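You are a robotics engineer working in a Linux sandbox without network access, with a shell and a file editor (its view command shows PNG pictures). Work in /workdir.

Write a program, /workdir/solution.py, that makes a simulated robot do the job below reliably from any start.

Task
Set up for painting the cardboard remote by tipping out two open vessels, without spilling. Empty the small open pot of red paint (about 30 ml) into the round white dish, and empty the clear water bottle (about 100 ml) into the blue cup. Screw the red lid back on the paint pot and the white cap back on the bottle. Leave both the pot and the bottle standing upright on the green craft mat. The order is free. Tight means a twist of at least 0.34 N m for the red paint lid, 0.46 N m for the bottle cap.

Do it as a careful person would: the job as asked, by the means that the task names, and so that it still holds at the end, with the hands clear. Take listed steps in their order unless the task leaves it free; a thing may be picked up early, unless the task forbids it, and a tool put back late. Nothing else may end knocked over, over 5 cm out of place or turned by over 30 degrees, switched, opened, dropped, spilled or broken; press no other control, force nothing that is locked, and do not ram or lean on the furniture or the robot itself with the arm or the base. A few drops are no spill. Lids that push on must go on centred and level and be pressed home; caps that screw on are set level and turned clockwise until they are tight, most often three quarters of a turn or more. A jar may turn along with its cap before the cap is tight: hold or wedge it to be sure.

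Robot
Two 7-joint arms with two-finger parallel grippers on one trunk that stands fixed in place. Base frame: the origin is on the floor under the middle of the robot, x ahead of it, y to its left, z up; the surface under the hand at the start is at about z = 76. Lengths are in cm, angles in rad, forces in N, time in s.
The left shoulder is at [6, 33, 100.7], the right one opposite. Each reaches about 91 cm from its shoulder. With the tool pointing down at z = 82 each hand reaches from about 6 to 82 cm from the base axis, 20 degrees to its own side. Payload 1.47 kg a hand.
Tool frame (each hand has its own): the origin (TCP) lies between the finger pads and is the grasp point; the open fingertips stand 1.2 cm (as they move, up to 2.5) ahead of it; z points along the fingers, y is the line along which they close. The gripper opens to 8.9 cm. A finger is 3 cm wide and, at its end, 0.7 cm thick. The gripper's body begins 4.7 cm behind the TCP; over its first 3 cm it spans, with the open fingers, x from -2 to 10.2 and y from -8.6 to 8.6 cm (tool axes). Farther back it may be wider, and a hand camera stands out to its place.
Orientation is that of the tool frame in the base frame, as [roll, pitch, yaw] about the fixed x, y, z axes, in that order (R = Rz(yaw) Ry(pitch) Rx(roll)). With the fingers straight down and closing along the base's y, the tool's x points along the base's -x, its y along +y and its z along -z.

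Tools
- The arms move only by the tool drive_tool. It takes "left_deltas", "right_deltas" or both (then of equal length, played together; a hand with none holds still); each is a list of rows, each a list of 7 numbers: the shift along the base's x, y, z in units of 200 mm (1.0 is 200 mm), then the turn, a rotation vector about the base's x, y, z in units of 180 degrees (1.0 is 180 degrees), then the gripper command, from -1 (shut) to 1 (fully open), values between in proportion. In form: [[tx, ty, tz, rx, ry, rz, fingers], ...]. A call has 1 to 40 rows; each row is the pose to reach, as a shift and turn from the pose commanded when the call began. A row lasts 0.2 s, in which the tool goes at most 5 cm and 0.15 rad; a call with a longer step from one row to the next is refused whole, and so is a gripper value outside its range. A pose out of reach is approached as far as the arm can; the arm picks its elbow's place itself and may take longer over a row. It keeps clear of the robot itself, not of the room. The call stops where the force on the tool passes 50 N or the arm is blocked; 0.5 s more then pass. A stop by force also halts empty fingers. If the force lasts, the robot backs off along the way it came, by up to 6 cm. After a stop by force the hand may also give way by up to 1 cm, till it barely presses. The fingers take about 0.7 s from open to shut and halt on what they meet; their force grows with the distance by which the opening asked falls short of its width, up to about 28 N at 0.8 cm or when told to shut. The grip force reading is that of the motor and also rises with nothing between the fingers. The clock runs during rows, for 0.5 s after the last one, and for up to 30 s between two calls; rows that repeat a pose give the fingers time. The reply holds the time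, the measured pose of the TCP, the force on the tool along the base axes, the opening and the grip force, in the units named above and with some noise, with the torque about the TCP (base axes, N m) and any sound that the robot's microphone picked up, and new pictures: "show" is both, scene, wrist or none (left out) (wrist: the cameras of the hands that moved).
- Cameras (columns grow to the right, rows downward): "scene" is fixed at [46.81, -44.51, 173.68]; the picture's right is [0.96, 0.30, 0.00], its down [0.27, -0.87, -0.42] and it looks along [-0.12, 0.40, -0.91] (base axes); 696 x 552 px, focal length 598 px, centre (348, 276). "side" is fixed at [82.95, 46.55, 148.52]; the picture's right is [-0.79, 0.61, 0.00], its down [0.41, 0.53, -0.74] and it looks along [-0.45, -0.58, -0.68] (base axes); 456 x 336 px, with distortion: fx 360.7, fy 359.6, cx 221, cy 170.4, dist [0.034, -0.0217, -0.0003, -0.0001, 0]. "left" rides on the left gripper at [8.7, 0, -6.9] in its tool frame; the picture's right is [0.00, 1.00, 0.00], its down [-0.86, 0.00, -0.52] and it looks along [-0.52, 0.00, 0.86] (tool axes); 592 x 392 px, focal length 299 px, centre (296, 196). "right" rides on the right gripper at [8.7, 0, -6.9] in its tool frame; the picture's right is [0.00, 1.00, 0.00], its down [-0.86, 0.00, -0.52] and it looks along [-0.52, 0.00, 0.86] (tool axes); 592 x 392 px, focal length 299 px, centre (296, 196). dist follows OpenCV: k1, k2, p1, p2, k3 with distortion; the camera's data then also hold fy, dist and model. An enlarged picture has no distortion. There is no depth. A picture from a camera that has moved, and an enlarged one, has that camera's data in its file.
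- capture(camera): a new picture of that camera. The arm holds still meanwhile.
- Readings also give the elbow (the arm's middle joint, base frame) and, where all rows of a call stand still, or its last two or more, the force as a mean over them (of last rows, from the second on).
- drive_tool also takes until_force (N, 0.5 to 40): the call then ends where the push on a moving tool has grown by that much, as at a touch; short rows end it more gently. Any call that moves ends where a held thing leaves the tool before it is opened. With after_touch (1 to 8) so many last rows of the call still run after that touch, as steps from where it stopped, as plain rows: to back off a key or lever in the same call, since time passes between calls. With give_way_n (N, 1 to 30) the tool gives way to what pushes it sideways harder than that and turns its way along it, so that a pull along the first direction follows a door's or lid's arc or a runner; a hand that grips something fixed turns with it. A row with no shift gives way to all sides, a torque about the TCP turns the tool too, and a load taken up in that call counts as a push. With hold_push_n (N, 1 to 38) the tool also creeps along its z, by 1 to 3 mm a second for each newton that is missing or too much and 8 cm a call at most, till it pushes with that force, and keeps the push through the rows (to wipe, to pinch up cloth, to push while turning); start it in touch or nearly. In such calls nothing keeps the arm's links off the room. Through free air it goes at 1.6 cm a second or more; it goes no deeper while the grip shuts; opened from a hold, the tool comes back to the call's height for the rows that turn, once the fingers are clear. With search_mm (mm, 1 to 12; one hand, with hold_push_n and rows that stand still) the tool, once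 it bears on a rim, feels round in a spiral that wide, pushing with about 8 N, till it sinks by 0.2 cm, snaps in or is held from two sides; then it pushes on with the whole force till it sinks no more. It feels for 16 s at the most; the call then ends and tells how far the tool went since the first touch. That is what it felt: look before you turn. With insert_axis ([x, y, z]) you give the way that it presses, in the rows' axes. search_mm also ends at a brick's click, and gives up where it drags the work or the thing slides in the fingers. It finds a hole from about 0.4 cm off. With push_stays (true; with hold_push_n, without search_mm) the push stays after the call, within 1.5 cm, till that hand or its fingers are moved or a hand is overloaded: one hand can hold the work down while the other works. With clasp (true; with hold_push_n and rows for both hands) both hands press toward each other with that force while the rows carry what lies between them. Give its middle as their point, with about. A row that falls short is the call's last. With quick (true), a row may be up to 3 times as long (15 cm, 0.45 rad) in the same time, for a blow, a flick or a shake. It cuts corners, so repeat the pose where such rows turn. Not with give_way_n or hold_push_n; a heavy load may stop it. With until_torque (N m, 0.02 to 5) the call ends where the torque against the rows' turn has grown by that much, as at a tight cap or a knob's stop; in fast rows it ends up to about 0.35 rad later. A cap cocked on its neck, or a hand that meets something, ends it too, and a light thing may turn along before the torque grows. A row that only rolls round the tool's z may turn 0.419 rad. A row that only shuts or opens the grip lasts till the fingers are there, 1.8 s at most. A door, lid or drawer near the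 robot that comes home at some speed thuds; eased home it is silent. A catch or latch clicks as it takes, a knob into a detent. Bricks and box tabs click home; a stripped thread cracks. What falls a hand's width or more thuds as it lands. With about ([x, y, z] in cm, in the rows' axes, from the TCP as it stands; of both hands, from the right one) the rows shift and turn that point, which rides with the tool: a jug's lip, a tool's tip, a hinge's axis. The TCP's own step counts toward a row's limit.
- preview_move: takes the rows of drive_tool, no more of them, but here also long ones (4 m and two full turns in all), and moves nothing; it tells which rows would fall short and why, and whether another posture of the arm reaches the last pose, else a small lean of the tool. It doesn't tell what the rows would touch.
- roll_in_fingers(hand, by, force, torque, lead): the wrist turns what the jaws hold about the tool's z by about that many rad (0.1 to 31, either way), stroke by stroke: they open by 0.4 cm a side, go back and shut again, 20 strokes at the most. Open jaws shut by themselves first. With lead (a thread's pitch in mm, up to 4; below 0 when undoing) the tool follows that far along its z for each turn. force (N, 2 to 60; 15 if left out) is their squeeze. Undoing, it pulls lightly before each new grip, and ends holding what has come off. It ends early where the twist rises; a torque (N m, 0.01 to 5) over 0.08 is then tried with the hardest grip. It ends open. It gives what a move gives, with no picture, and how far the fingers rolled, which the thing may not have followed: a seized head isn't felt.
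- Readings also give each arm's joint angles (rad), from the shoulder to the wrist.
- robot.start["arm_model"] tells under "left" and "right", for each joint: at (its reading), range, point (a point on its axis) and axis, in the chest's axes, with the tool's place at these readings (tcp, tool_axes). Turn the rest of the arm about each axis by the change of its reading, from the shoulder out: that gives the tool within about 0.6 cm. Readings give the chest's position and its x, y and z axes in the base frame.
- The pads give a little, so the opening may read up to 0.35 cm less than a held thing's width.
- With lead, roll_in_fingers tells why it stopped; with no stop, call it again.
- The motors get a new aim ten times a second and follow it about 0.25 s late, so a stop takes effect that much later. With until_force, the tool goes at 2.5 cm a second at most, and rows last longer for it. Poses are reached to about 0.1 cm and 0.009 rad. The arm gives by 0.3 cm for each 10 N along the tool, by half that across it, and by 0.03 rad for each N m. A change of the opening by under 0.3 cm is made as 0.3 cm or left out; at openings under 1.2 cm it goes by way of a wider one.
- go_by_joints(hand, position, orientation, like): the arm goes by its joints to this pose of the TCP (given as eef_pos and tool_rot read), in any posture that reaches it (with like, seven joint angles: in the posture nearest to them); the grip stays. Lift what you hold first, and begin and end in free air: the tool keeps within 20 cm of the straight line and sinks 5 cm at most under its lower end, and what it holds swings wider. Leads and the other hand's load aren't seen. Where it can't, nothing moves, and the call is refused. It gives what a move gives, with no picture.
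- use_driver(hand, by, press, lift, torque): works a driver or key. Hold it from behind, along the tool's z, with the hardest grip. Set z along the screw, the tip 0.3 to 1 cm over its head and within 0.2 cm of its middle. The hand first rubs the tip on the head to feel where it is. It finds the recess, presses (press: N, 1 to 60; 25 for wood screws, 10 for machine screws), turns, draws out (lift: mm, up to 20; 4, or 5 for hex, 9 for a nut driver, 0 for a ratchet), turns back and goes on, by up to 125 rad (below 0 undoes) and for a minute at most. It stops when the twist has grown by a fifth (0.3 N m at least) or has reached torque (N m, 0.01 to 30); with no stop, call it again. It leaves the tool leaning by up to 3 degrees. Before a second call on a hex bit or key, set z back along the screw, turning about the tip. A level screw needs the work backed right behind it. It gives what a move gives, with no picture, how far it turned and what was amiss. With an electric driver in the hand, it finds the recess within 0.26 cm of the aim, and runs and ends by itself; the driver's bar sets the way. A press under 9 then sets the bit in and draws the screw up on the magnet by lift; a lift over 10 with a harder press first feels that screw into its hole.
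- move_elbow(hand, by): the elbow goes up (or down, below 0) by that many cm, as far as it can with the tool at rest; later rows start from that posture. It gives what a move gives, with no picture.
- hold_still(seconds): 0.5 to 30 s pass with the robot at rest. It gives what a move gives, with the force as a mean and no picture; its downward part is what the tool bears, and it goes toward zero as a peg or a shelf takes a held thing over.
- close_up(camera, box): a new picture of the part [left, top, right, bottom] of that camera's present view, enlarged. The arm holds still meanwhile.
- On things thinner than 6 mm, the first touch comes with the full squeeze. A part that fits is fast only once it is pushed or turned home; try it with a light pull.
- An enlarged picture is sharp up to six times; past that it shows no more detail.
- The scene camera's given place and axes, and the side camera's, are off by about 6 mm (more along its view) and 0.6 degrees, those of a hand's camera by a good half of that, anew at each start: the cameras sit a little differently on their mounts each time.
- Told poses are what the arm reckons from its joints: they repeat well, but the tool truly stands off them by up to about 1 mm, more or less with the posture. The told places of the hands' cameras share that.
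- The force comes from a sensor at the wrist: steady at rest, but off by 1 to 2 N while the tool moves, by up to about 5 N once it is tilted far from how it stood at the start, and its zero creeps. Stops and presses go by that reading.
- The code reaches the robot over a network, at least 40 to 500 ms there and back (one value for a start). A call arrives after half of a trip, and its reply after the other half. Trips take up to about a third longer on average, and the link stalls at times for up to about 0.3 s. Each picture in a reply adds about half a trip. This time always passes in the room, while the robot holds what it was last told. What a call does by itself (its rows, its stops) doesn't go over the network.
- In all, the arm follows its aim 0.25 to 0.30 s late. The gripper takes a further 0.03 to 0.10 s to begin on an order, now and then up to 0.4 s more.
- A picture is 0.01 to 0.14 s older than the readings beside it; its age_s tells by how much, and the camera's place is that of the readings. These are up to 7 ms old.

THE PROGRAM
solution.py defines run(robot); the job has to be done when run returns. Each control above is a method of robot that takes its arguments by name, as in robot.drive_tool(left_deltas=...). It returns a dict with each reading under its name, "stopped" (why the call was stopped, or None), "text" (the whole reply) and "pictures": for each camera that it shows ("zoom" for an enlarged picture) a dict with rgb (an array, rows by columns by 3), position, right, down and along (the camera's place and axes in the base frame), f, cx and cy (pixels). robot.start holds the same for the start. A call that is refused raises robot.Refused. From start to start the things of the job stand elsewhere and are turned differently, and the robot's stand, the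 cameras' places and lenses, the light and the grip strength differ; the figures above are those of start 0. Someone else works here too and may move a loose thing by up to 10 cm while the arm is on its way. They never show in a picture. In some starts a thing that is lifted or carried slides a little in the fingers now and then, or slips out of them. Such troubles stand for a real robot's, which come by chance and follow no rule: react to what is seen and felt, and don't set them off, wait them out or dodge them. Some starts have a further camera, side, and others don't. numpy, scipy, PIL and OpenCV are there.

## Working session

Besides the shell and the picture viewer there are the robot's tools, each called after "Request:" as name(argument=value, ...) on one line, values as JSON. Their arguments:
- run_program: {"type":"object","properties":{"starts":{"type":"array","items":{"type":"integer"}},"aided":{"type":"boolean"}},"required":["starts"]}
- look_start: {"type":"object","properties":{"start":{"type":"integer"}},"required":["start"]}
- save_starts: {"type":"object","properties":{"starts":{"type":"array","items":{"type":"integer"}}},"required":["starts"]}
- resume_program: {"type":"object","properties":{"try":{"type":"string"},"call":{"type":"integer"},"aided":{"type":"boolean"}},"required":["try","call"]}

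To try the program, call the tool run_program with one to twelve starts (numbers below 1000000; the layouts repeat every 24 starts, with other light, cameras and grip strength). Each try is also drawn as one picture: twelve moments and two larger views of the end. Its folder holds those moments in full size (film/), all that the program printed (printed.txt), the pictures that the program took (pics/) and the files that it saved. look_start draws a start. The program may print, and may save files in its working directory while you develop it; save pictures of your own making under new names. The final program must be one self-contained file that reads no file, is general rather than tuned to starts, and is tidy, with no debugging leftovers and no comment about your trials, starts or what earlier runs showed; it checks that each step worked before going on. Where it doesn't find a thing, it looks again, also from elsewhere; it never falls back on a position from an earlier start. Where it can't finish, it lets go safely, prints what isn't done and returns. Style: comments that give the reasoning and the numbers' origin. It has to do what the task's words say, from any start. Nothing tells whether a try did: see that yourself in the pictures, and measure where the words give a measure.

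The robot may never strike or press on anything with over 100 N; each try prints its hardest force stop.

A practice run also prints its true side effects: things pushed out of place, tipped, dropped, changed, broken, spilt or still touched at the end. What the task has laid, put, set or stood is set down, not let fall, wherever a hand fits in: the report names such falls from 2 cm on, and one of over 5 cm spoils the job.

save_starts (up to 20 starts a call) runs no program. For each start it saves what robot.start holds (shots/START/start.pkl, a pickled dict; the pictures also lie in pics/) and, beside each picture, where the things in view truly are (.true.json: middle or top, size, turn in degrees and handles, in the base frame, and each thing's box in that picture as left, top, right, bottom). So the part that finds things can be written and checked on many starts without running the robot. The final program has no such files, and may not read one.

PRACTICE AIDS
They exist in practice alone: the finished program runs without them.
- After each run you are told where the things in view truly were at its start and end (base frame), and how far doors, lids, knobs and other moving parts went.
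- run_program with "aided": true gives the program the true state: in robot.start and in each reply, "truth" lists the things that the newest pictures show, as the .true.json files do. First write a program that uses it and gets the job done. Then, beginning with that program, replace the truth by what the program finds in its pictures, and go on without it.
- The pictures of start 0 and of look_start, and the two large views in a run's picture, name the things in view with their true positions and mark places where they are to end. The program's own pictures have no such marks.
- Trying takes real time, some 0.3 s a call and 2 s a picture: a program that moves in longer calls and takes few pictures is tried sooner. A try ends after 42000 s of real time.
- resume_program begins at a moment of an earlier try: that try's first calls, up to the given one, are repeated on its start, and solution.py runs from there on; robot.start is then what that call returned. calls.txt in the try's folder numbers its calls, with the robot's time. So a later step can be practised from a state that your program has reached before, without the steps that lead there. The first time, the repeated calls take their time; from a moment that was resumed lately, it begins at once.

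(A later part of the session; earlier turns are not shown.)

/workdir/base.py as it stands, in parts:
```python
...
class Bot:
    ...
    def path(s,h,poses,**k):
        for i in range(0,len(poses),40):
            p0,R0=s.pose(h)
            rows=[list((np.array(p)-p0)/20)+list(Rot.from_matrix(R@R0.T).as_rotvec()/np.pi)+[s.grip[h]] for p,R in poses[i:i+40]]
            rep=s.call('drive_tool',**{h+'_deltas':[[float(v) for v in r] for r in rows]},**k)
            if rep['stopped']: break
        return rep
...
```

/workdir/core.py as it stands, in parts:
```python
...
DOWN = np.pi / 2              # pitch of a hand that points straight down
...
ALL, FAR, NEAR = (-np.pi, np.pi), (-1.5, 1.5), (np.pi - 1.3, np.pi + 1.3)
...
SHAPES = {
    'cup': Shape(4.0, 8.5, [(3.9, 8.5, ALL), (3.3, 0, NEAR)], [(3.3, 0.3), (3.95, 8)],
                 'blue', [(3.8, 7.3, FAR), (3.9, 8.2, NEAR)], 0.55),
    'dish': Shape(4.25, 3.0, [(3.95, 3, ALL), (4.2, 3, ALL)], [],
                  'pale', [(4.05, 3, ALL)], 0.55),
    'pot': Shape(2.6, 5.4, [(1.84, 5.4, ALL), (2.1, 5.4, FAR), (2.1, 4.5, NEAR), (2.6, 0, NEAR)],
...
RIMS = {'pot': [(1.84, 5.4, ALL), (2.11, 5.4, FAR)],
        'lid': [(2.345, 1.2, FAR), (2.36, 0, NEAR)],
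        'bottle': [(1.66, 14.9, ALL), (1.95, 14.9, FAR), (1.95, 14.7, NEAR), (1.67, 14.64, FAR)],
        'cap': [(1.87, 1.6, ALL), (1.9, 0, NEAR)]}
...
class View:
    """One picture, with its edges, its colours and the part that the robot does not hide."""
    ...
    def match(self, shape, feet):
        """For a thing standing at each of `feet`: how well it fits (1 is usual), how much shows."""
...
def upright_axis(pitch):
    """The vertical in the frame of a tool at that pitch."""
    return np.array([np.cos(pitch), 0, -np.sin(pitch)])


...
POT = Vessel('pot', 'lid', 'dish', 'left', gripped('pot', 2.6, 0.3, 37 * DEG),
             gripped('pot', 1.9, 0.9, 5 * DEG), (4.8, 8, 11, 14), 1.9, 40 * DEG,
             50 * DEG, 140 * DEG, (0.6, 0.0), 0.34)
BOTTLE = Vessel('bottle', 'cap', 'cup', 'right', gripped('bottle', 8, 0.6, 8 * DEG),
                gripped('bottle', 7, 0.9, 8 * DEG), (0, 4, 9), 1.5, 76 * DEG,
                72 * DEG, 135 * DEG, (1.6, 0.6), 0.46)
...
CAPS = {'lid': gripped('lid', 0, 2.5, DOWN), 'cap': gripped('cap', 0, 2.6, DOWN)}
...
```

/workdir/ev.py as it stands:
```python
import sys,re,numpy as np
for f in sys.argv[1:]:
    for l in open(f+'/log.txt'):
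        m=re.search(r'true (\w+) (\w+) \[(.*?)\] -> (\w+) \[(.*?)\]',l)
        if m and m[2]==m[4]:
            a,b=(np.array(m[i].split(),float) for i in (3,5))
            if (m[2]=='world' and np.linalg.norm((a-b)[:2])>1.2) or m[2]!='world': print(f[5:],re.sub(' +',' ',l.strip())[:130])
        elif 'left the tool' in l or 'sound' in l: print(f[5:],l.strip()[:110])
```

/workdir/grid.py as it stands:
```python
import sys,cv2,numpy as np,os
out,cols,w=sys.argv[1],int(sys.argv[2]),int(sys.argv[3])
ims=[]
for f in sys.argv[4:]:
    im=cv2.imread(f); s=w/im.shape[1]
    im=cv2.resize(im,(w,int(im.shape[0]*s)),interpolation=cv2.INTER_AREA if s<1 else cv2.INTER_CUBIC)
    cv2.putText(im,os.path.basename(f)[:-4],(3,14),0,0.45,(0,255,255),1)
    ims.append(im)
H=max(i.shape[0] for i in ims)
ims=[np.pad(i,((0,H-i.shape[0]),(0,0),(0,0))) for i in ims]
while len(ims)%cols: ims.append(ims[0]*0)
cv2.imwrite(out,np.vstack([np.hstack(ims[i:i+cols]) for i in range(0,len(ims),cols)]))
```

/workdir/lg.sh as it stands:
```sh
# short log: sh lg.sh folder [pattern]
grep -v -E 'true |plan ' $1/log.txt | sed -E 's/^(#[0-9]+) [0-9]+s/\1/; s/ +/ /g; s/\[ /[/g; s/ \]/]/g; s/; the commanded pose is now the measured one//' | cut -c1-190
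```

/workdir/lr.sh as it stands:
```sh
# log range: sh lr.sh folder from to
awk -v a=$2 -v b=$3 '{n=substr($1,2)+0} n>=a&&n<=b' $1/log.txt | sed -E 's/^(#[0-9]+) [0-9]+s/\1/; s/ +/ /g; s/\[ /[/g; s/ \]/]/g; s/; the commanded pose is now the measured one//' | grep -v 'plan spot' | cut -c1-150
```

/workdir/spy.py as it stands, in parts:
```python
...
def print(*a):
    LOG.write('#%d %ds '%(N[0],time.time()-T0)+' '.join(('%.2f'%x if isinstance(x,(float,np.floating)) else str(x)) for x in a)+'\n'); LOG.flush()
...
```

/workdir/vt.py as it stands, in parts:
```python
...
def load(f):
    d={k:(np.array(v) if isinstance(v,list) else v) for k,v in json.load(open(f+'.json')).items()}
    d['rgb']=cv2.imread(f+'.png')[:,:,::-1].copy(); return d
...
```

```bash
cd /workdir && python ev.py runs/022* runs/019* runs/018*; echo; sh lg.sh runs/022_start45 | head -70
```

```text
022_start34 #84 1624s true lid left [-0.02 0.09 1.9 ] -> left [-0.16 -0.12 1.78] tilt 1 yaw 19.00
022_start34 #174 2452s true cap right [-0.07 0.05 1.77] -> right [0.02 0.1 1.52] tilt 1 yaw -95.00
022_start34 #212 2703s true cap world [59.8 -8.7 92.8] -> world [60.9 -8.1 92.7] tilt 0 yaw 155.00
022_start36 #32 191s true pot right [0.13 0.02 0.32] -> right [-2.33 0. 2.31] tilt 1 yaw 101.00
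022_start36 #53 343s true pot world [32.5 21.2 84.1] -> world [30.3 28.8 84.5] tilt 36 yaw 63.00
022_start36 #54 639s true pot world [30.3 28.8 84.5] -> world [29.6 30.7 83.9] tilt 60 yaw 33.00
022_start36 #55 1019s true pot world [29.6 30.7 83.9] -> world [30.2 31.8 83.8] tilt 88 yaw 68.00
022_start36 #56 1383s true pot world [30.2 31.8 83.8] -> world [32.1 31.6 87.4] tilt 122 yaw 143.00
022_start36 #59 1517s true pot world [32.8 31.3 90.4] -> world [30.4 26.1 84. ] tilt 23 yaw 80.00
022_start36 #60 1531s true pot world [30.4 26.1 84. ] -> world [32.6 21.1 84.1] tilt 2 yaw 95.00
022_start36 #66 1599s true pot world [32.6 21.1 84.1] -> world [57.7 19.3 86. ] tilt 2 yaw 65.00
022_start36 #69 1640s true pot world [57.6 19.3 79.7] -> world [42.2 28.6 85.9] tilt 1 yaw 62.00
022_start37 #84 1634s true lid left [0.05 0.14 1.91] -> left [-0.05 -0.1 1.99] tilt 1 yaw 80.00
022_start37 #131 1894s true cup world [26.4 -4.3 80.3] -> world [23.8 -5.1 80.3] tilt 0 yaw -99.00
022_start39 #142 2319s true bottle right [ 0.34 -0.09 0.51] -> right [0.45 0.18 0.52] tilt 109 yaw -19.00
022_start39 #146 2431s true bottle right [0.45 0.18 0.52] -> right [ 0.39 -0.11 0.48] tilt 0 yaw -150.00
022_start39 #151 2494s true bottle right [ 0.39 -0.11 0.48] -> right [ 0.02 -0. 0.16] tilt 1 yaw -155.00
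022_start43 #188 2480s true cap right [0.17 0.06 1.84] -> right [-0.02 -0.12 1.81] tilt 0 yaw 156.00
022_start44 #144 1934s true cup world [ 28.1 -18. 80.3] -> world [ 25.9 -18.6 80.3] tilt 0 yaw -112.00
022_start45 #47 1447s true pot left [ 0.06 -0.01 0.33] -> left [-0.29 -0.05 -0.17] tilt 32 yaw 8.00
022_start45 #54 1508s true pot left [-0.29 -0.05 -0.17] -> left [-0.6 0.04 -0.48] tilt 8 yaw 90.00
022_start45 #152 2441s    STOP stopped in row 8 (right hand): the held thing left the tool; the commanded pose is now the 
022_start45 #153 2446s true bottle world [75.4 -6.6 79.4] -> world [78.7 -8.5 79.5] tilt 90 yaw -29.00
022_start45 #203 2785s true pot left [ 0.13 -0.01 0.06] -> left [-1.77 -0.01 1.11] tilt 5 yaw 17.00
022_start45 #203 2785s true lid left [ 2.08 0.13 -1.34] -> left [ 0.03 0.11 -0.49] tilt 5 yaw 54.00
019_start29 #181 1991s true bottle world [64. 2.2 84.7] -> world [64.4 -1.2 84.8] tilt 24 yaw 163.00
019_start29 #182 2002s true bottle world [64.4 -1.2 84.8] -> world [63.2 -2.2 79.5] tilt 90 yaw 172.00
019_start30 #146 1851s true bottle left [0.45 0.02 1.01] -> left [ 0.16 -0.02 0.67] tilt 2 yaw -115.00
019_start31 #141 1798s true bottle right [0.44 0.06 1.41] -> right [-0.08 0.01 1.31] tilt 4 yaw -156.00
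019_start32 #553 3950s true cap world [ 55.9 -13.5 92.7] -> world [ 58.1 -13.8 97.9] tilt 0 yaw -105.00
018_start26 #158 1476s true lid right [ 3.3 -0.04 0.68] -> right [3.12 0.04 0.46] tilt 1 yaw -147.00
018_start26 #203 1739s true pot right [0.81 0.04 0.86] -> right [0.66 0.05 0.66] tilt 1 yaw 159.00
018_start27 #32 159s    STOP stopped in row 12 (left hand): the held thing left the tool; the commanded pose is now the me

#18 survey cup 0.2 dish 0.2 cap 0.2 lid 0.2 pot 0.1 bottle 0.5 mat area 671 real 108
#23 wanted pot 0.86 3.30 0.86
#28 wanted pot 1.02 3.30 1.02
#31 in hand pot [0. -0.08 -0.08] 0.75
#33 in hand pot [-1.28 0.08 0.88] 0.73 0.73
#37 wanted dish 0.91 2.95 0.91
#51 lighter 0.47
#52 red 0.06
#53 in hand pot [-0.48 0. -0.08] 0.67 0.23
#53 SLID
#66 wanted lid 0.94 2.48 0.94
#69 sight lid [39.34 15.08 76.] [39.38 15.14 76.] [39.3 14.7 76.] 1.01 1.01 0.89 0.89
#76 in hand lid [-0.16 -0.08 -0.08] 0.91
#82 wanted pot 1.26 2.78 1.26
#85 sight pot [64.75 8.96 76.3] [64.13 9.89 76.3] [64.22 9.46 76.3] 1.01 1.01 0.77 0.95
#86 in hand lid [0. 0.08 0.] 0.84 0.84
#88 depth 0.59
#93 snug 0.84 turned 320.00
#108 twists [0. 0.25 0.39 0.46 0.52] later 0.50 z 83.34 turned 0.32
#123 wanted bottle 0.90 2.19 0.90
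#128 wanted bottle 0.83 2.10 0.83
#131 in hand bottle [-0.08 -0.16 0.56] 0.72
#133 in hand bottle [0. 0. -0.08] 0.66 0.66
#137 wanted cup 1.06 2.19 1.06
#149 lighter 1.27
#150 in hand bottle [0. 0.08 -0.24] 0.57 0.50
#152 STOP stopped in row 8 (right hand): the held thing left the tool
#152 heard: thud
#152 Looking again: the bottle slipped out of the right hand.
#188 survey pot 0.2 cup 0.1 cap 0.1 dish 0.2 mat area 642 real 2651
#193 wanted pot 1.10 3.30 1.10
#198 wanted pot 0.90 2.70 0.90
#201 in hand pot [1.68 0.08 -1.68] 0.57
#202 in hand pot [0. 0. 0.] 0.57 0.57
#209 Looking again: the bottle was not found.
#241 survey pot 0.1 cup 0.1 cap 0.1 dish 0.2 mat area 661 real 3027
#241 Looking again: the bottle was not found.
#273 survey pot 0.2 cup 0.1 dish 0.2 cap 0.1 mat area 669 real 3291
#273 Looking again: the bottle was not found.
#305 survey pot 0.2 cup 0.1 dish 0.2 cap 0.1 mat area 664 real 3555
#305 Looking again: the bottle was not found.
#337 survey pot 0.2 cup 0.2 dish 0.3 cap 0.1 mat area 663 real 3802
#337 Looking again: the bottle was not found.
#369 survey pot 0.2 cup 0.1 dish 0.3 cap 0.1 mat area 664 real 3972
#369 Looking again: the bottle was not found.
#401 survey pot 0.2 cup 0.1 dish 0.2 cap 0.1 mat area 662 real 4175
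#401 Looking again: the bottle was not found.
#433 survey pot 0.2 cup 0.1 dish 0.3 cap 0.1 mat area 663 real 4411
#433 Looking again: the bottle was not found.
#465 survey pot 0.2 cup 0.1 dish 0.3 cap 0.1 mat area 663 real 4648
#465 Looking again: the bottle was not found.
#465 undone ['the bottle is not closed tight', 'the bottle is not upright on the mat'] {'drive_tool': 3659, 'go_by_joints': 139, 'capture': 323, 'hold_still': 108, 'close_up': 15} cpu 362
```

```bash
cd /workdir && sh lr.sh runs/022_start36 0 75 | head -50; ls runs/022_start45 runs/022_start45/pics | head -30; du -sh runs; df -h . | tail -1
```

```text
#18 survey dish 0.1 bottle 0.0 lid 0.1 cup 0.2 cap 0.2 pot 0.2 mat area 656 real 106
#18 plan pour 0.26 heads -130.00 -130.00
#18 plan pour 0.91 heads 120.00 130.00
#23 wanted pot 0.47 3.30 0.61
#28 wanted pot 0.86 3.30 0.86
#30 true pot world [42.4 28.6 78.7] -> right [0.13 0.02 0.32] tilt 0 yaw 92.00
#31 in hand pot [-0.08 -0.08 0.] 0.78
#31 plan pour 0.99 heads 120.00 130.00
#32 true pot right [0.13 0.02 0.32] -> right [-2.33 0. 2.31] tilt 1 yaw 101.00
#33 in hand pot [-1.68 0. 1.2] 0.66 0.10
#33 SLID
#37 wanted dish 0.98 3.26 0.98
#37 plan pour 0.83 heads 130.00 130.00
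#38 true pot right [-2.33 0. 2.31] -> world [32.4 21.4 81.8] tilt 4 yaw 100.00
#39 in hand pot [-1.84 0. 1.52] 0.79 0.43
#39 SLID
#43 wanted dish 1.01 3.16 1.01
#43 plan pour 0.83 heads 130.00 130.00
#44 true pot world [32.4 21.4 81.8] -> world [32.5 21.2 84.1] tilt 4 yaw 100.00
#45 in hand pot [-0.8 0. 0.48] 0.80 0.78
#49 wanted dish 1.04 3.04 1.04
#53 true pot world [32.5 21.2 84.1] -> world [30.3 28.8 84.5] tilt 36 yaw 63.00
#54 true pot world [30.3 28.8 84.5] -> world [29.6 30.7 83.9] tilt 60 yaw 33.00
#55 true pot world [29.6 30.7 83.9] -> world [30.2 31.8 83.8] tilt 88 yaw 68.00
#56 true pot world [30.2 31.8 83.8] -> world [32.1 31.6 87.4] tilt 122 yaw 143.00
#57 true pot world [32.1 31.6 87.4] -> world [32.8 31.3 90.4] tilt 138 yaw 148.00
#59 true pot world [32.8 31.3 90.4] -> world [30.4 26.1 84.] tilt 23 yaw 80.00
#60 true pot world [30.4 26.1 84.] -> world [32.6 21.1 84.1] tilt 2 yaw 95.00
#63 lighter 0.53
#64 red 0.06
#65 in hand pot [-0.96 0. 0.32] 0.82 0.55
#65 SLID
#66 true pot world [32.6 21.1 84.1] -> world [57.7 19.3 86.] tilt 2 yaw 65.00
#67 true pot world [57.7 19.3 86.] -> world [57.7 19.3 82.9] tilt 2 yaw 65.00
#68 true pot world [57.7 19.3 82.9] -> world [57.6 19.3 79.7] tilt 2 yaw 65.00
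#68 Looking again: the pot found nothing to stand on.
#69 true pot world [57.6 19.3 79.7] -> world [42.2 28.6 85.9] tilt 1 yaw 62.00
#70 true pot world [42.2 28.6 85.9] -> world [42.3 28.6 82.5] tilt 1 yaw 62.00
#71 true pot world [42.3 28.6 82.5] -> world [42.2 28.6 79.4] tilt 1 yaw 62.00
#71 Looking again: the pot found nothing to stand on.
#72 true pot world [42.2 28.6 79.4] -> world [42.2 28.6 82.9] tilt 1 yaw 62.00
#73 true pot world [42.2 28.6 82.9] -> world [42.3 28.6 82.4] tilt 1 yaw 62.00
#74 true pot world [42.3 28.6 82.4] -> world [42.2 28.6 79.5] tilt 1 yaw 62.00
#74 Looking again: the pot found nothing to stand on.
#75 true pot world [42.2 28.6 79.5] -> world [42.2 28.6 82.9] tilt 1 yaw 62.00
runs/022_start45:
calls.txt
film
film.png
log.txt
pics
printed.txt
solution.py

runs/022_start45/pics:
000_left.json
000_left.png
000_right.json
000_right.png
000_scene.json
000_scene.png
000_side.json
000_side.png
008_left.json
008_left.png
010_left.json
010_left.png
014_right.json
014_right.png
017_right.json
017_right.png
020_scene.json
020_scene.png
021_right.json
021_right.png
840M	runs
/dev/vda        252G  2.3G   79G   3% /
```

```bash
cd /workdir && sh lr.sh runs/022_start45 128 156; sed -n 150,154p runs/022_start45/calls.txt | cut -c1-400; cat runs/022_start45/printed.txt | tail -30 | cut -c1-300
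```

```text
#128 wanted bottle 0.83 2.10 0.83
#130 true bottle world [32.9 -44. 84.4] -> right [0.29 0.02 0.54] tilt 0 yaw 150.00
#131 in hand bottle [-0.08 -0.16 0.56] 0.72
#131 plan pour 0.98 heads 60.00 100.00
#133 in hand bottle [0. 0. -0.08] 0.66 0.66
#137 wanted cup 1.06 2.19 1.06
#149 lighter 1.27
#150 in hand bottle [0. 0.08 -0.24] 0.57 0.50
#152 true bottle right [0.29 0.02 0.54] -> world [75.4 -6.6 79.4] tilt 91 yaw -27.00
#152 STOP stopped in row 8 (right hand): the held thing left the tool
#152 heard: thud
#152 Looking again: the bottle slipped out of the right hand.
#153 true bottle world [75.4 -6.6 79.4] -> world [78.7 -8.5 79.5] tilt 90 yaw -29.00
150 351.8 s capture
151 360.6 s drive_tool
152 362.9 s drive_tool
153 364.7 s drive_tool
154 366.8 s drive_tool
```

View /workdir/runs/022_start45/film.png

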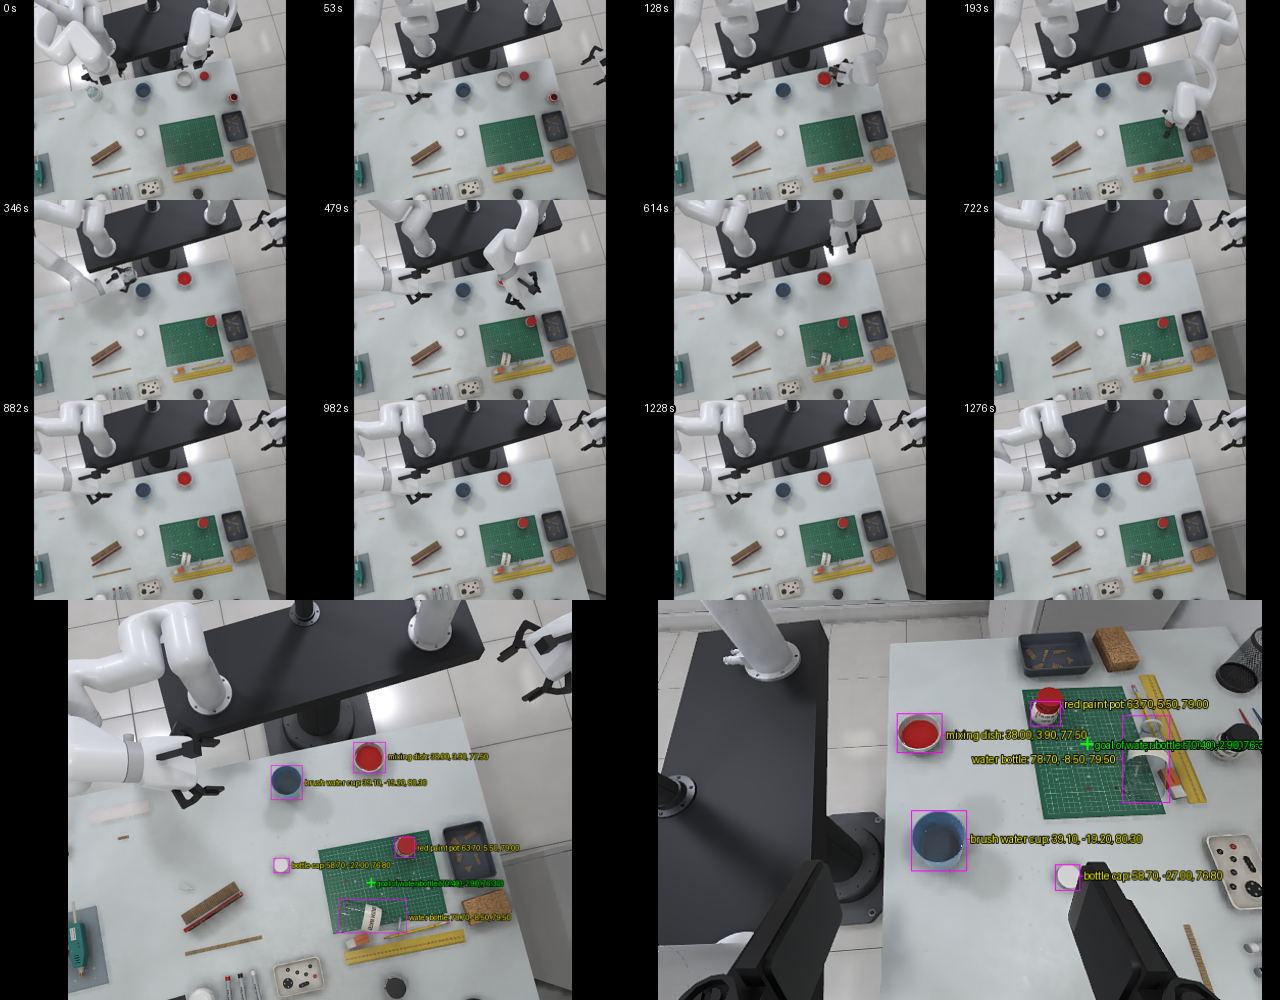

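```bash
cd /workdir && grep -h 'in hand pot' runs/022_start{34,35,37,38,39,40,41,42,43,44}/log.txt | sed -E 's/^(#[0-9]+) [0-9]+s/\1/; s/ +/ /g' | tr '\n' ';' | cut -c1-2000; ls runs/022_start36/pics | grep png | head -40 | tr '\n' ' '; cat t_hand.py
```

```text
#31 in hand pot [-1.68 -0.08 0.64] 0.86;#33 in hand pot [-0.16 0. 0.08] 0.87 0.86;#53 in hand pot [-0.24 0.08 0.08] 0.66 0.63;#31 in hand pot [ 0.16 0. -0.24] 0.72;#33 in hand pot [-1.28 0. 0.96] 0.75 0.73;#53 in hand pot [-1.84 0. 1.28] 0.64 0.62;#31 in hand pot [-1.04 -0.4 0.32] 0.75;#33 in hand pot [-0.08 0.08 0.08] 0.76 0.76;#53 in hand pot [-0.48 0.16 0.32] 0.67 0.52;#244 in hand pot [ 1.92 -0.24 -2. ] 0.50;#245 in hand pot [0. 0. 0.] 0.50 0.50;#31 in hand pot [-1.2 0. 0.56] 0.80;#33 in hand pot [-0.08 0. 0.08] 0.76 0.76;#53 in hand pot [ 1.2 -0.08 -0.96] 0.70 0.57;#31 in hand pot [-1.44 -0.4 1.52] 0.73;#33 in hand pot [0. 0. 0.] 0.73 0.73;#53 in hand pot [ 1.36 0. -0.64] 0.66 0.35;#31 in hand pot [-1.76 0.4 1.36] 0.79;#33 in hand pot [ 0. -0.08 0. ] 0.81 0.81;#53 in hand pot [ 0.24 -0.08 -0.16] 0.62 0.59;#31 in hand pot [-1.2 0.08 0.64] 0.82;#33 in hand pot [0. 0.08 0. ] 0.82 0.82;#53 in hand pot [ 1.12 0. -0.88] 0.68 0.50;#31 in hand pot [-1.12 -0.08 0.8 ] 0.74;#33 in hand pot [-0.16 0.08 0. ] 0.77 0.75;#53 in hand pot [ 1.2 0.08 -0.96] 0.60 0.49;#31 in hand pot [-1.44 -0.08 0.96] 0.83;#33 in hand pot [-0.08 0. 0.08] 0.79 0.79;#53 in hand pot [-0.48 0. 0.24] 0.67 0.56;#242 in hand pot [ 1.6 -0.08 -1.36] 0.52;#243 in hand pot [0. 0. 0.] 0.52 0.52;#31 in hand pot [-1.44 0.16 1.04] 0.76;#33 in hand pot [0. 0. 0.] 0.74 0.74;#39 in hand pot [ 0. -0.08 0. ] 0.79 0.79;#59 in hand pot [ 0.16 -0.08 -0.08] 0.63 0.58;#259 in hand pot [ 1.28 0.08 -1.36] 0.55;#260 in hand pot [0. 0. 0.] 0.55 0.55;
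000_left.png 000_right.png 000_scene.png 000_side.png 008_left.png 010_left.png 014_right.png 017_right.png 019_scene.png 020_right.png 021_left.png 022_side.png 025_scene.png 026_right.png 027_left.png 028_side.png 031_scene.png 032_right.png 033_left.png 034_side.png 038_right.png 040_right.png 041_scene.png 042_right.png 043_left.png 044_side.png 047_right.png 048_scene.png 049_right.png 050_left.png 051_side.png 054_right.png 055_scene.png 056_right.png 057_left.png 058_side.png 079_zoom.png 080_right.png from t_rim import *
import time
def small(p,f):
    s=f/p['f']; im=cv2.resize(p['rgb'],None,fx=s,fy=s,interpolation=cv2.INTER_AREA)
    return dict(p,rgb=im,f=f,cx=p['cx']*s,cy=p['cy']*s)
LO={'pot':POT.grip,'bottle':BOTTLE.grip,**CAPS}
AR=dict(RIMS); AR['cap']=[(1.87,1.6,ALL),(1.9,0,NEAR)]; AR['pot']=[(1.84,5.4,ALL),(2.11,5.4,ALL)]
for d in sorted(glob.glob('runs/01[89]*')):
    o={}
    for n,foot,f in sights(d):
        if foot is not None or len(o.get(n,[]))>=3: continue
        p=vt.load(f); y=p['right']; x=-.857*p['down']-.516*p['along']; z=np.cross(x,y); T=np.c_[x,y,z]; tcp=p['position']-T@[8.7,0,-6.9]
        v=View(small(p,150)); v.colour=lambda c:v.clear
        st=np.arange(-2.5,2.51,.08); g=np.stack(np.meshgrid(st,st[22:-22],st),-1).reshape(-1,len(st),3)
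        t=time.time()
        fit,seen=v.match(SHAPES[n]._replace(arcs=AR[n],wall=[],usual=1),tcp+(LO[n].foot+g)@T.T)
        b=g.reshape(-1,3)[np.argmax(fit*seen)]; o.setdefault(n,[]).append(np.r_[b[[0,2]],(fit*seen).max()])
    print(d[-2:],' | '.join('%s %s'%(n,' '.join('%.1f,%.1f(%.2f)'%(*(a[:2]-(i>0)*v[0][:2]),a[2]) for i,a in enumerate(v))) for n,v in o.items()),'%.1f'%(time.time()-t))
```

```bash
cd /workdir && cat > inh.py <<'EOF'
import glob,re,os,numpy as np,vt
def inhand(d):
    """(call, name, picture file) for each 'in hand' line: lone wrist pictures after the survey"""
    fs=sorted(glob.glob(d+'/pics/*.png'),key=lambda f:int(os.path.basename(f).split('_')[0]))
    fs=[f for f in fs if not os.path.basename(f).startswith('000')]
    calls=[l.split() for l in open(d+'/calls.txt')]
    caps=[int(c[0]) for c in calls if c[-1] in('capture','close_up')]
    m=dict(zip(caps,fs)); assert len(caps)>=len(fs),(len(caps),len(fs))
    out=[]
    for l in open(d+'/log.txt'):
        k=re.match(r'#(\d+) \d+s in hand (\w+)',l)
        if k and int(k[1]) in m: out.append((int(k[1]),k[2],m[int(k[1])][:-4]))
    return out
if __name__=='__main__':
    import sys
    for d in sys.argv[1:]: print(d,[(a,b,os.path.basename(c)) for a,b,c in inhand(d)])
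EOF
python inh.py runs/022_start{34,36,39,45}
```

```text
runs/022_start34 [(31, 'pot', '037_left'), (33, 'pot', '039_left'), (53, 'pot', '066_left'), (76, 'lid', '094_left'), (86, 'lid', '105_left'), (131, 'bottle', '156_right'), (133, 'bottle', '158_right'), (150, 'bottle', '177_right'), (173, 'cap', '203_right'), (183, 'cap', '213_right')]
runs/022_start36 [(31, 'pot', '038_right'), (33, 'pot', '040_right'), (39, 'pot', '047_right'), (45, 'pot', '054_right'), (65, 'pot', '080_right')]
runs/022_start39 [(31, 'pot', '039_left'), (33, 'pot', '042_left'), (53, 'pot', '070_left'), (76, 'lid', '097_left'), (86, 'lid', '109_left'), (131, 'bottle', '159_right'), (133, 'bottle', '161_right'), (150, 'bottle', '180_right'), (173, 'cap', '206_right'), (183, 'cap', '216_right')]
runs/022_start45 [(31, 'pot', '039_left'), (33, 'pot', '042_left'), (53, 'pot', '070_left'), (76, 'lid', '098_left'), (86, 'lid', '110_left'), (131, 'bottle', '160_right'), (133, 'bottle', '162_right'), (150, 'bottle', '181_right'), (201, 'pot', '237_left'), (202, 'pot', '238_left')]
```

```bash
cd /workdir && python grid.py tmp/a.png 3 520 runs/022_start36/pics/{038,040,080}_right.png runs/022_start45/pics/{039,042,070}_left.png runs/022_start45/pics/{160,181}_right.png runs/022_start45/pics/237_left.png
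```

```text
(no output)
```

View /workdir/tmp/a.png

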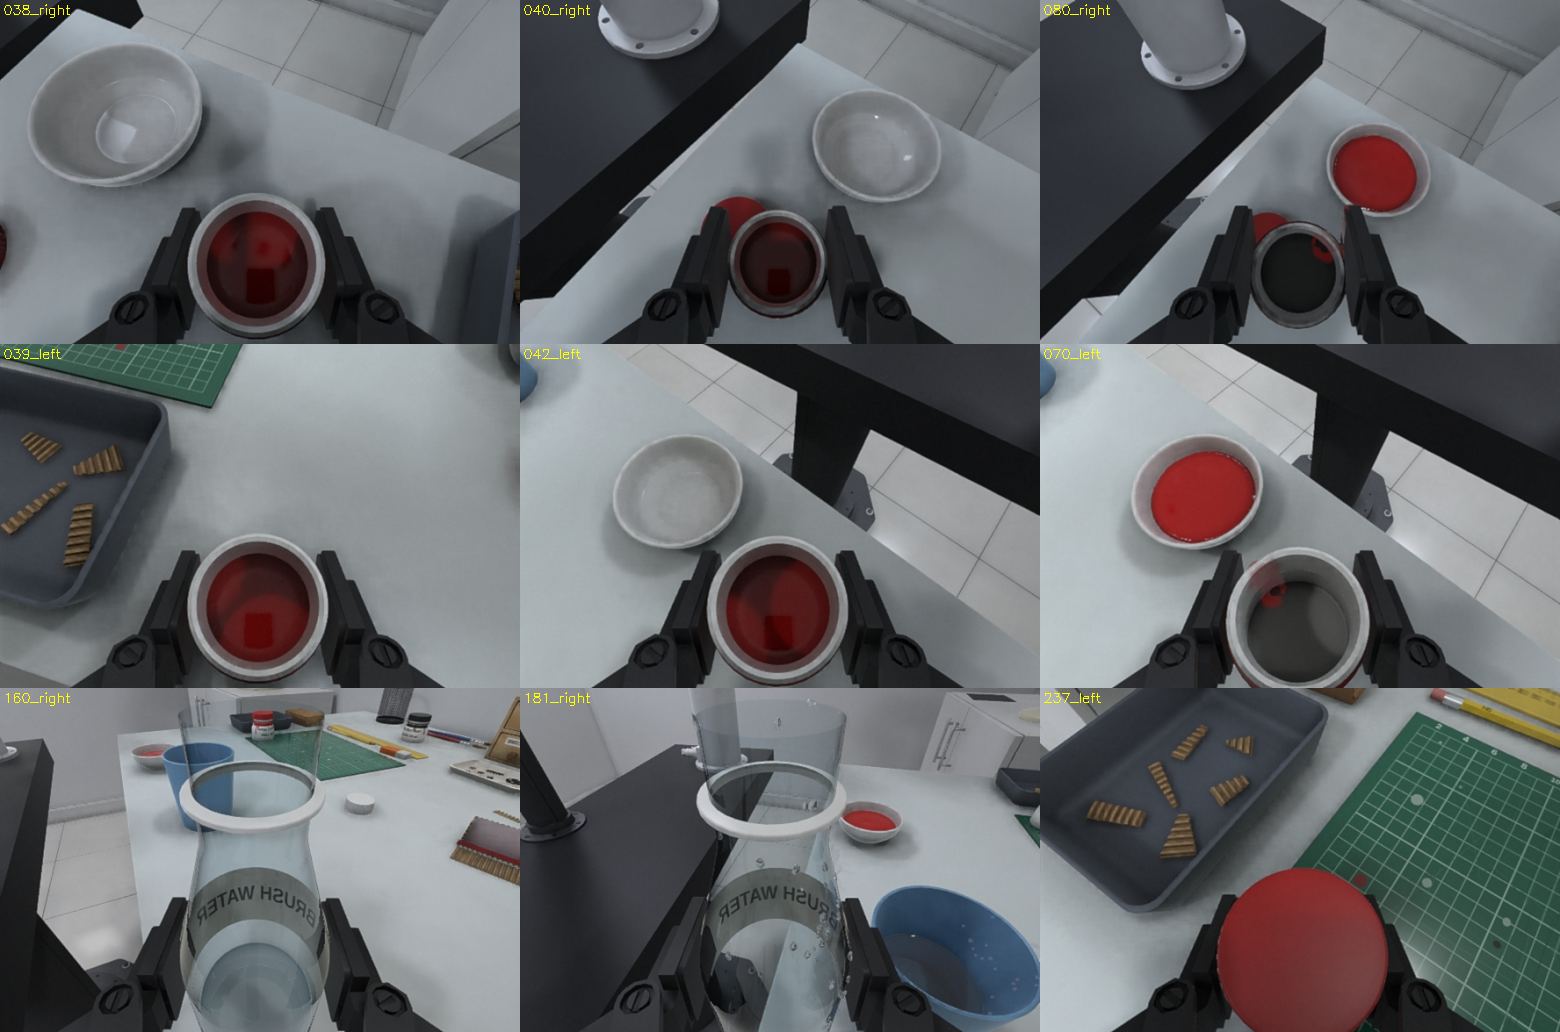

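```bash
cd /workdir && cat > t_hand2.py <<'EOF'
import sys,time
from core import *
from inh import *
LO={'pot':POT.grip,'bottle':BOTTLE.grip,**CAPS}
AR=dict(RIMS); AR['pot']=[(1.84,5.4,ALL),(2.11,5.4,ALL)]
def sight(p,n,foot):
    y=p['right']; x=-.857*p['down']-.516*p['along']; z=np.cross(x,y); T=np.c_[x,y,z]; tcp=p['position']-T@[8.7,0,-6.9]
    v=View(dict(p,rgb=cv2.pyrDown(p['rgb']),**{s:p[s]/2 for s in('f','cx','cy')}))
    L=LO[n]; A=np.array([upright_axis(L.pitch-DOWN),[0,1,0],upright_axis(L.pitch)])
    g=np.stack(np.meshgrid(.08*np.arange(-18,19),.08*np.arange(-10,11),.08*np.arange(-48,21)),-1).reshape(-1,69,3)
    fit,seen=v.match(SHAPES[n]._replace(arcs=AR[n],wall=[],colour='any',usual=1),tcp+(foot+g@A)@T.T)
    return g.reshape(-1,3),(fit*seen).ravel(),A
for d in sorted(glob.glob('runs/022*')):
    s='';last=None
    for c,n,f in inhand(d):
        if n not in sys.argv[1:] or (n=='pot' and c>190): continue
        p=vt.load(f)
        if n!=last:
            g,fit,A=sight(p,n,LO[n].foot); i=np.argmax(fit-.05*np.linalg.norm(g,axis=1)); bias=g[i]@A; s+=' |%s'%n
        else:
            g,fit,A=sight(p,n,LO[n].foot+bias); i=np.argmax(fit-.1*np.hypot(g[:,0],g[:,1]))
        last=n
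        far=np.linalg.norm(g-g[i],axis=1)>.8
        s+='  %.1f,%.1f,%.1f(%.2f 2nd %.2f 0:%.2f)'%(*g[i],fit[i],fit[far].max(),fit[np.linalg.norm(g,axis=1)<.13].max())
    print(d[-2:],s)
EOF
python t_hand2.py pot
```

```text
34  |pot  -0.4,-0.1,-1.6(0.81 2nd 0.67 0:0.36)  0.0,0.0,0.0(0.79 2nd 0.62 0:0.79)  0.0,0.0,0.1(0.58 2nd 0.58 0:0.58)
35  |pot  0.1,0.0,0.4(0.77 2nd 0.72 0:0.47)  0.0,0.0,-1.5(0.73 2nd 0.71 0:0.71)  0.0,0.0,0.0(0.63 2nd 0.57 0:0.63)
36  |pot  0.1,-0.1,-0.1(0.76 2nd 0.76 0:0.75)  0.2,0.0,-3.5(0.70 2nd 0.56 0:0.14)  -0.2,0.0,-3.7(0.60 2nd 0.47 0:0.19)  -0.2,0.1,-3.8(0.61 2nd 0.47 0:0.21)  -0.5,0.1,-3.8(0.47 2nd 0.42 0:0.23)
37  |pot  -0.2,-0.3,-0.9(0.70 2nd 0.66 0:0.40)  0.0,0.0,0.1(0.73 2nd 0.70 0:0.73)  0.0,-0.1,1.6(0.61 2nd 0.57 0:0.49)
38  |pot  -0.1,-0.1,-1.0(0.74 2nd 0.62 0:0.56)  0.0,0.1,-0.1(0.71 2nd 0.67 0:0.71)  -0.1,0.0,1.4(0.64 2nd 0.59 0:0.57)
39  |pot  0.5,-0.4,-0.3(0.76 2nd 0.63 0:0.35)  0.0,0.0,-1.7(0.66 2nd 0.63 0:0.63)  0.3,0.0,-0.1(0.70 2nd 0.53 0:0.46)
40  |pot  0.2,0.3,-0.5(0.70 2nd 0.72 0:0.36)  0.0,0.0,-1.6(0.77 2nd 0.62 0:0.62)  0.0,0.0,-0.1(0.59 2nd 0.58 0:0.59)
41  |pot  -0.1,0.1,0.2(0.73 2nd 0.77 0:0.55)  0.0,0.0,-1.4(0.75 2nd 0.68 0:0.68)  0.0,0.0,0.1(0.66 2nd 0.57 0:0.66)
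42  |pot  0.1,0.0,0.2(0.69 2nd 0.73 0:0.59)  0.0,0.0,-1.4(0.70 2nd 0.64 0:0.64)  0.0,0.0,0.0(0.58 2nd 0.59 0:0.58)
43  |pot  0.1,-0.1,-1.5(0.78 2nd 0.70 0:0.68)  0.0,0.0,-0.1(0.77 2nd 0.68 0:0.77)  -0.1,-0.1,1.4(0.62 2nd 0.58 0:0.58)
44  |pot  0.1,0.1,-0.2(0.77 2nd 0.73 0:0.64)  0.1,0.0,-1.4(0.76 2nd 0.64 0:0.63)  0.0,0.0,-1.6(0.76 2nd 0.68 0:0.68)  0.0,0.0,0.0(0.62 2nd 0.59 0:0.62)
45  |pot  0.1,-0.1,0.2(0.77 2nd 0.72 0:0.62)  0.0,0.0,-1.4(0.71 2nd 0.68 0:0.68)  -0.4,0.0,-0.1(0.64 2nd 0.48 0:0.29)
```

```bash
cd /workdir && cat > t_hand3.py <<'EOF'
from core import *
from inh import *
L=POT.grip
for d in sorted(glob.glob('runs/022*')):
    s=''
    for c,n,f in inhand(d):
        if n!='pot' or c>190: continue
        p=vt.load(f); row=np.log(p['rgb'][:,:,1].astype(float)+15)
        prof=row[200:300,290:302].mean(1)
        s+='\n   '+' '.join('%d'%(10*(x-4)) for x in prof[::3])
    print(d[-2:],s)
EOF
python t_hand3.py | head -30
```

```text
34 
   11 11 11 11 11 11 11 11 11 11 10 10 12 12 11 3 3 2 3 -6 -5 -6 -4 -1 -2 -2 -2 -2 -2 -2 -1 -2 -2 -1
   11 11 11 11 11 11 11 11 11 11 11 11 13 13 11 4 3 1 2 -5 -6 -5 -4 -2 -2 -1 -1 -1 -1 -1 -1 -1 -1 -1
   11 11 11 11 11 11 11 11 11 11 11 11 13 12 11 6 6 5 4 2 -2 -2 -1 0 0 0 0 0 0 1 1 1 1 2
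35 
   11 11 10 10 10 12 10 10 0 0 1 0 1 -6 -6 -6 -5 -4 -4 -5 -2 -2 -1 -2 -1 -2 -2 -2 -1 -2 -1 -1 -1 -4
   11 11 11 11 11 12 11 11 1 2 2 1 1 -8 -7 -6 -6 -5 -3 -2 -2 -2 -2 -2 -2 -2 -2 -2 -2 -2 -2 -1 -3 -4
   11 10 10 11 11 11 11 11 4 5 5 4 3 1 0 -6 -5 -4 -3 -2 -1 -1 -1 0 0 0 0 0 0 0 0 0 0 0
36 
   8 8 7 7 7 6 6 9 9 9 3 3 3 3 -5 -6 -5 -5 -4 -3 -2 -2 -1 -2 -2 -4 -5 -6 -6 -6 -4 -3 -2 -2
   9 9 9 9 9 8 8 7 7 6 6 5 4 7 9 8 1 1 -5 -7 -6 -4 -2 -2 -3 -3 -3 -3 -3 -3 -3 -3 -3 -3
   9 9 9 9 9 9 8 8 8 7 7 7 6 6 5 5 -2 9 8 0 -2 -8 -6 -4 -4 -4 -3 -3 -3 -5 -11 -12 -12 -12
   9 9 9 9 9 8 8 8 8 8 8 7 7 7 7 7 -1 9 8 0 -2 -8 -5 -4 -4 -3 -3 -3 -3 -4 -11 -12 -12 -12
   9 9 9 9 9 9 8 8 8 8 8 8 7 7 7 7 6 5 8 7 6 4 -4 -5 -4 -4 -3 -3 -3 -3 -3 -3 -3 -2
37 
   12 12 12 12 11 11 11 11 14 12 12 4 3 2 2 -2 -4 -4 -3 -3 -2 -1 -1 0 0 0 0 0 0 0 0 0 0 0
   13 13 13 13 13 13 13 13 15 12 12 4 4 3 3 -2 -4 -4 -3 -3 -1 -1 0 -1 0 0 0 0 0 0 0 0 0 0
   14 14 14 14 14 14 14 14 15 13 13 8 8 7 7 5 4 0 0 0 0 1 1 2 2 2 2 2 2 3 3 3 3 3
38 
   10 10 10 10 9 9 9 9 11 9 7 0 0 0 0 -7 -6 -6 -6 -5 -3 -2 -2 -2 -3 -3 -3 -3 -3 -2 -2 -2 -2 -2
   9 9 9 8 8 6 4 8 12 9 8 2 1 1 1 -8 -7 -6 -6 -5 -3 -3 -3 -3 -3 -2 -2 -3 -2 -3 -3 -3 -3 -3
   10 10 9 9 8 7 5 9 13 10 9 6 5 5 4 2 0 -4 -3 -2 -1 0 0 0 0 0 0 0 0 0 1 1 1 1
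39 
   10 10 9 9 11 10 10 1 1 0 0 -4 -7 -6 -6 -6 -5 -3 -3 -3 -2 -2 -2 -2 -2 -2 -2 -2 -2 -2 -2 -2 -3 -5
   11 11 11 11 12 11 11 2 2 2 2 -3 -6 -6 -6 -5 -4 -2 -1 -1 -1 -1 -2 -1 -1 -1 -1 -2 -1 -1 -1 -2 -2 -5
   11 11 11 11 5 5 4 4 3 3 1 1 0 0 -4 -5 -3 -2 -1 0 0 1 2 2 3 3 3 3 4 3 3 3 3 3
40 
   11 11 11 11 10 10 10 10 12 10 9 2 2 1 0 -6 -6 -5 -5 -3 -1 -1 -1 -1 -2 -1 -2 -1 -1 -1 -2 -2 -2 -2
   11 11 11 11 11 11 11 11 12 11 11 3 1 1 0 -7 -6 -6 -5 -4 -3 -2 -2 -2 -2 -2 -2 -1 -1 -1 -1 -1 -2 -2
   11 11 11 11 11 11 11 10 12 11 10 5 4 3 3 1 -1 -4 -3 -2 -1 -1 0 0 0 0 0 0 0 0 0 0 0 0
```

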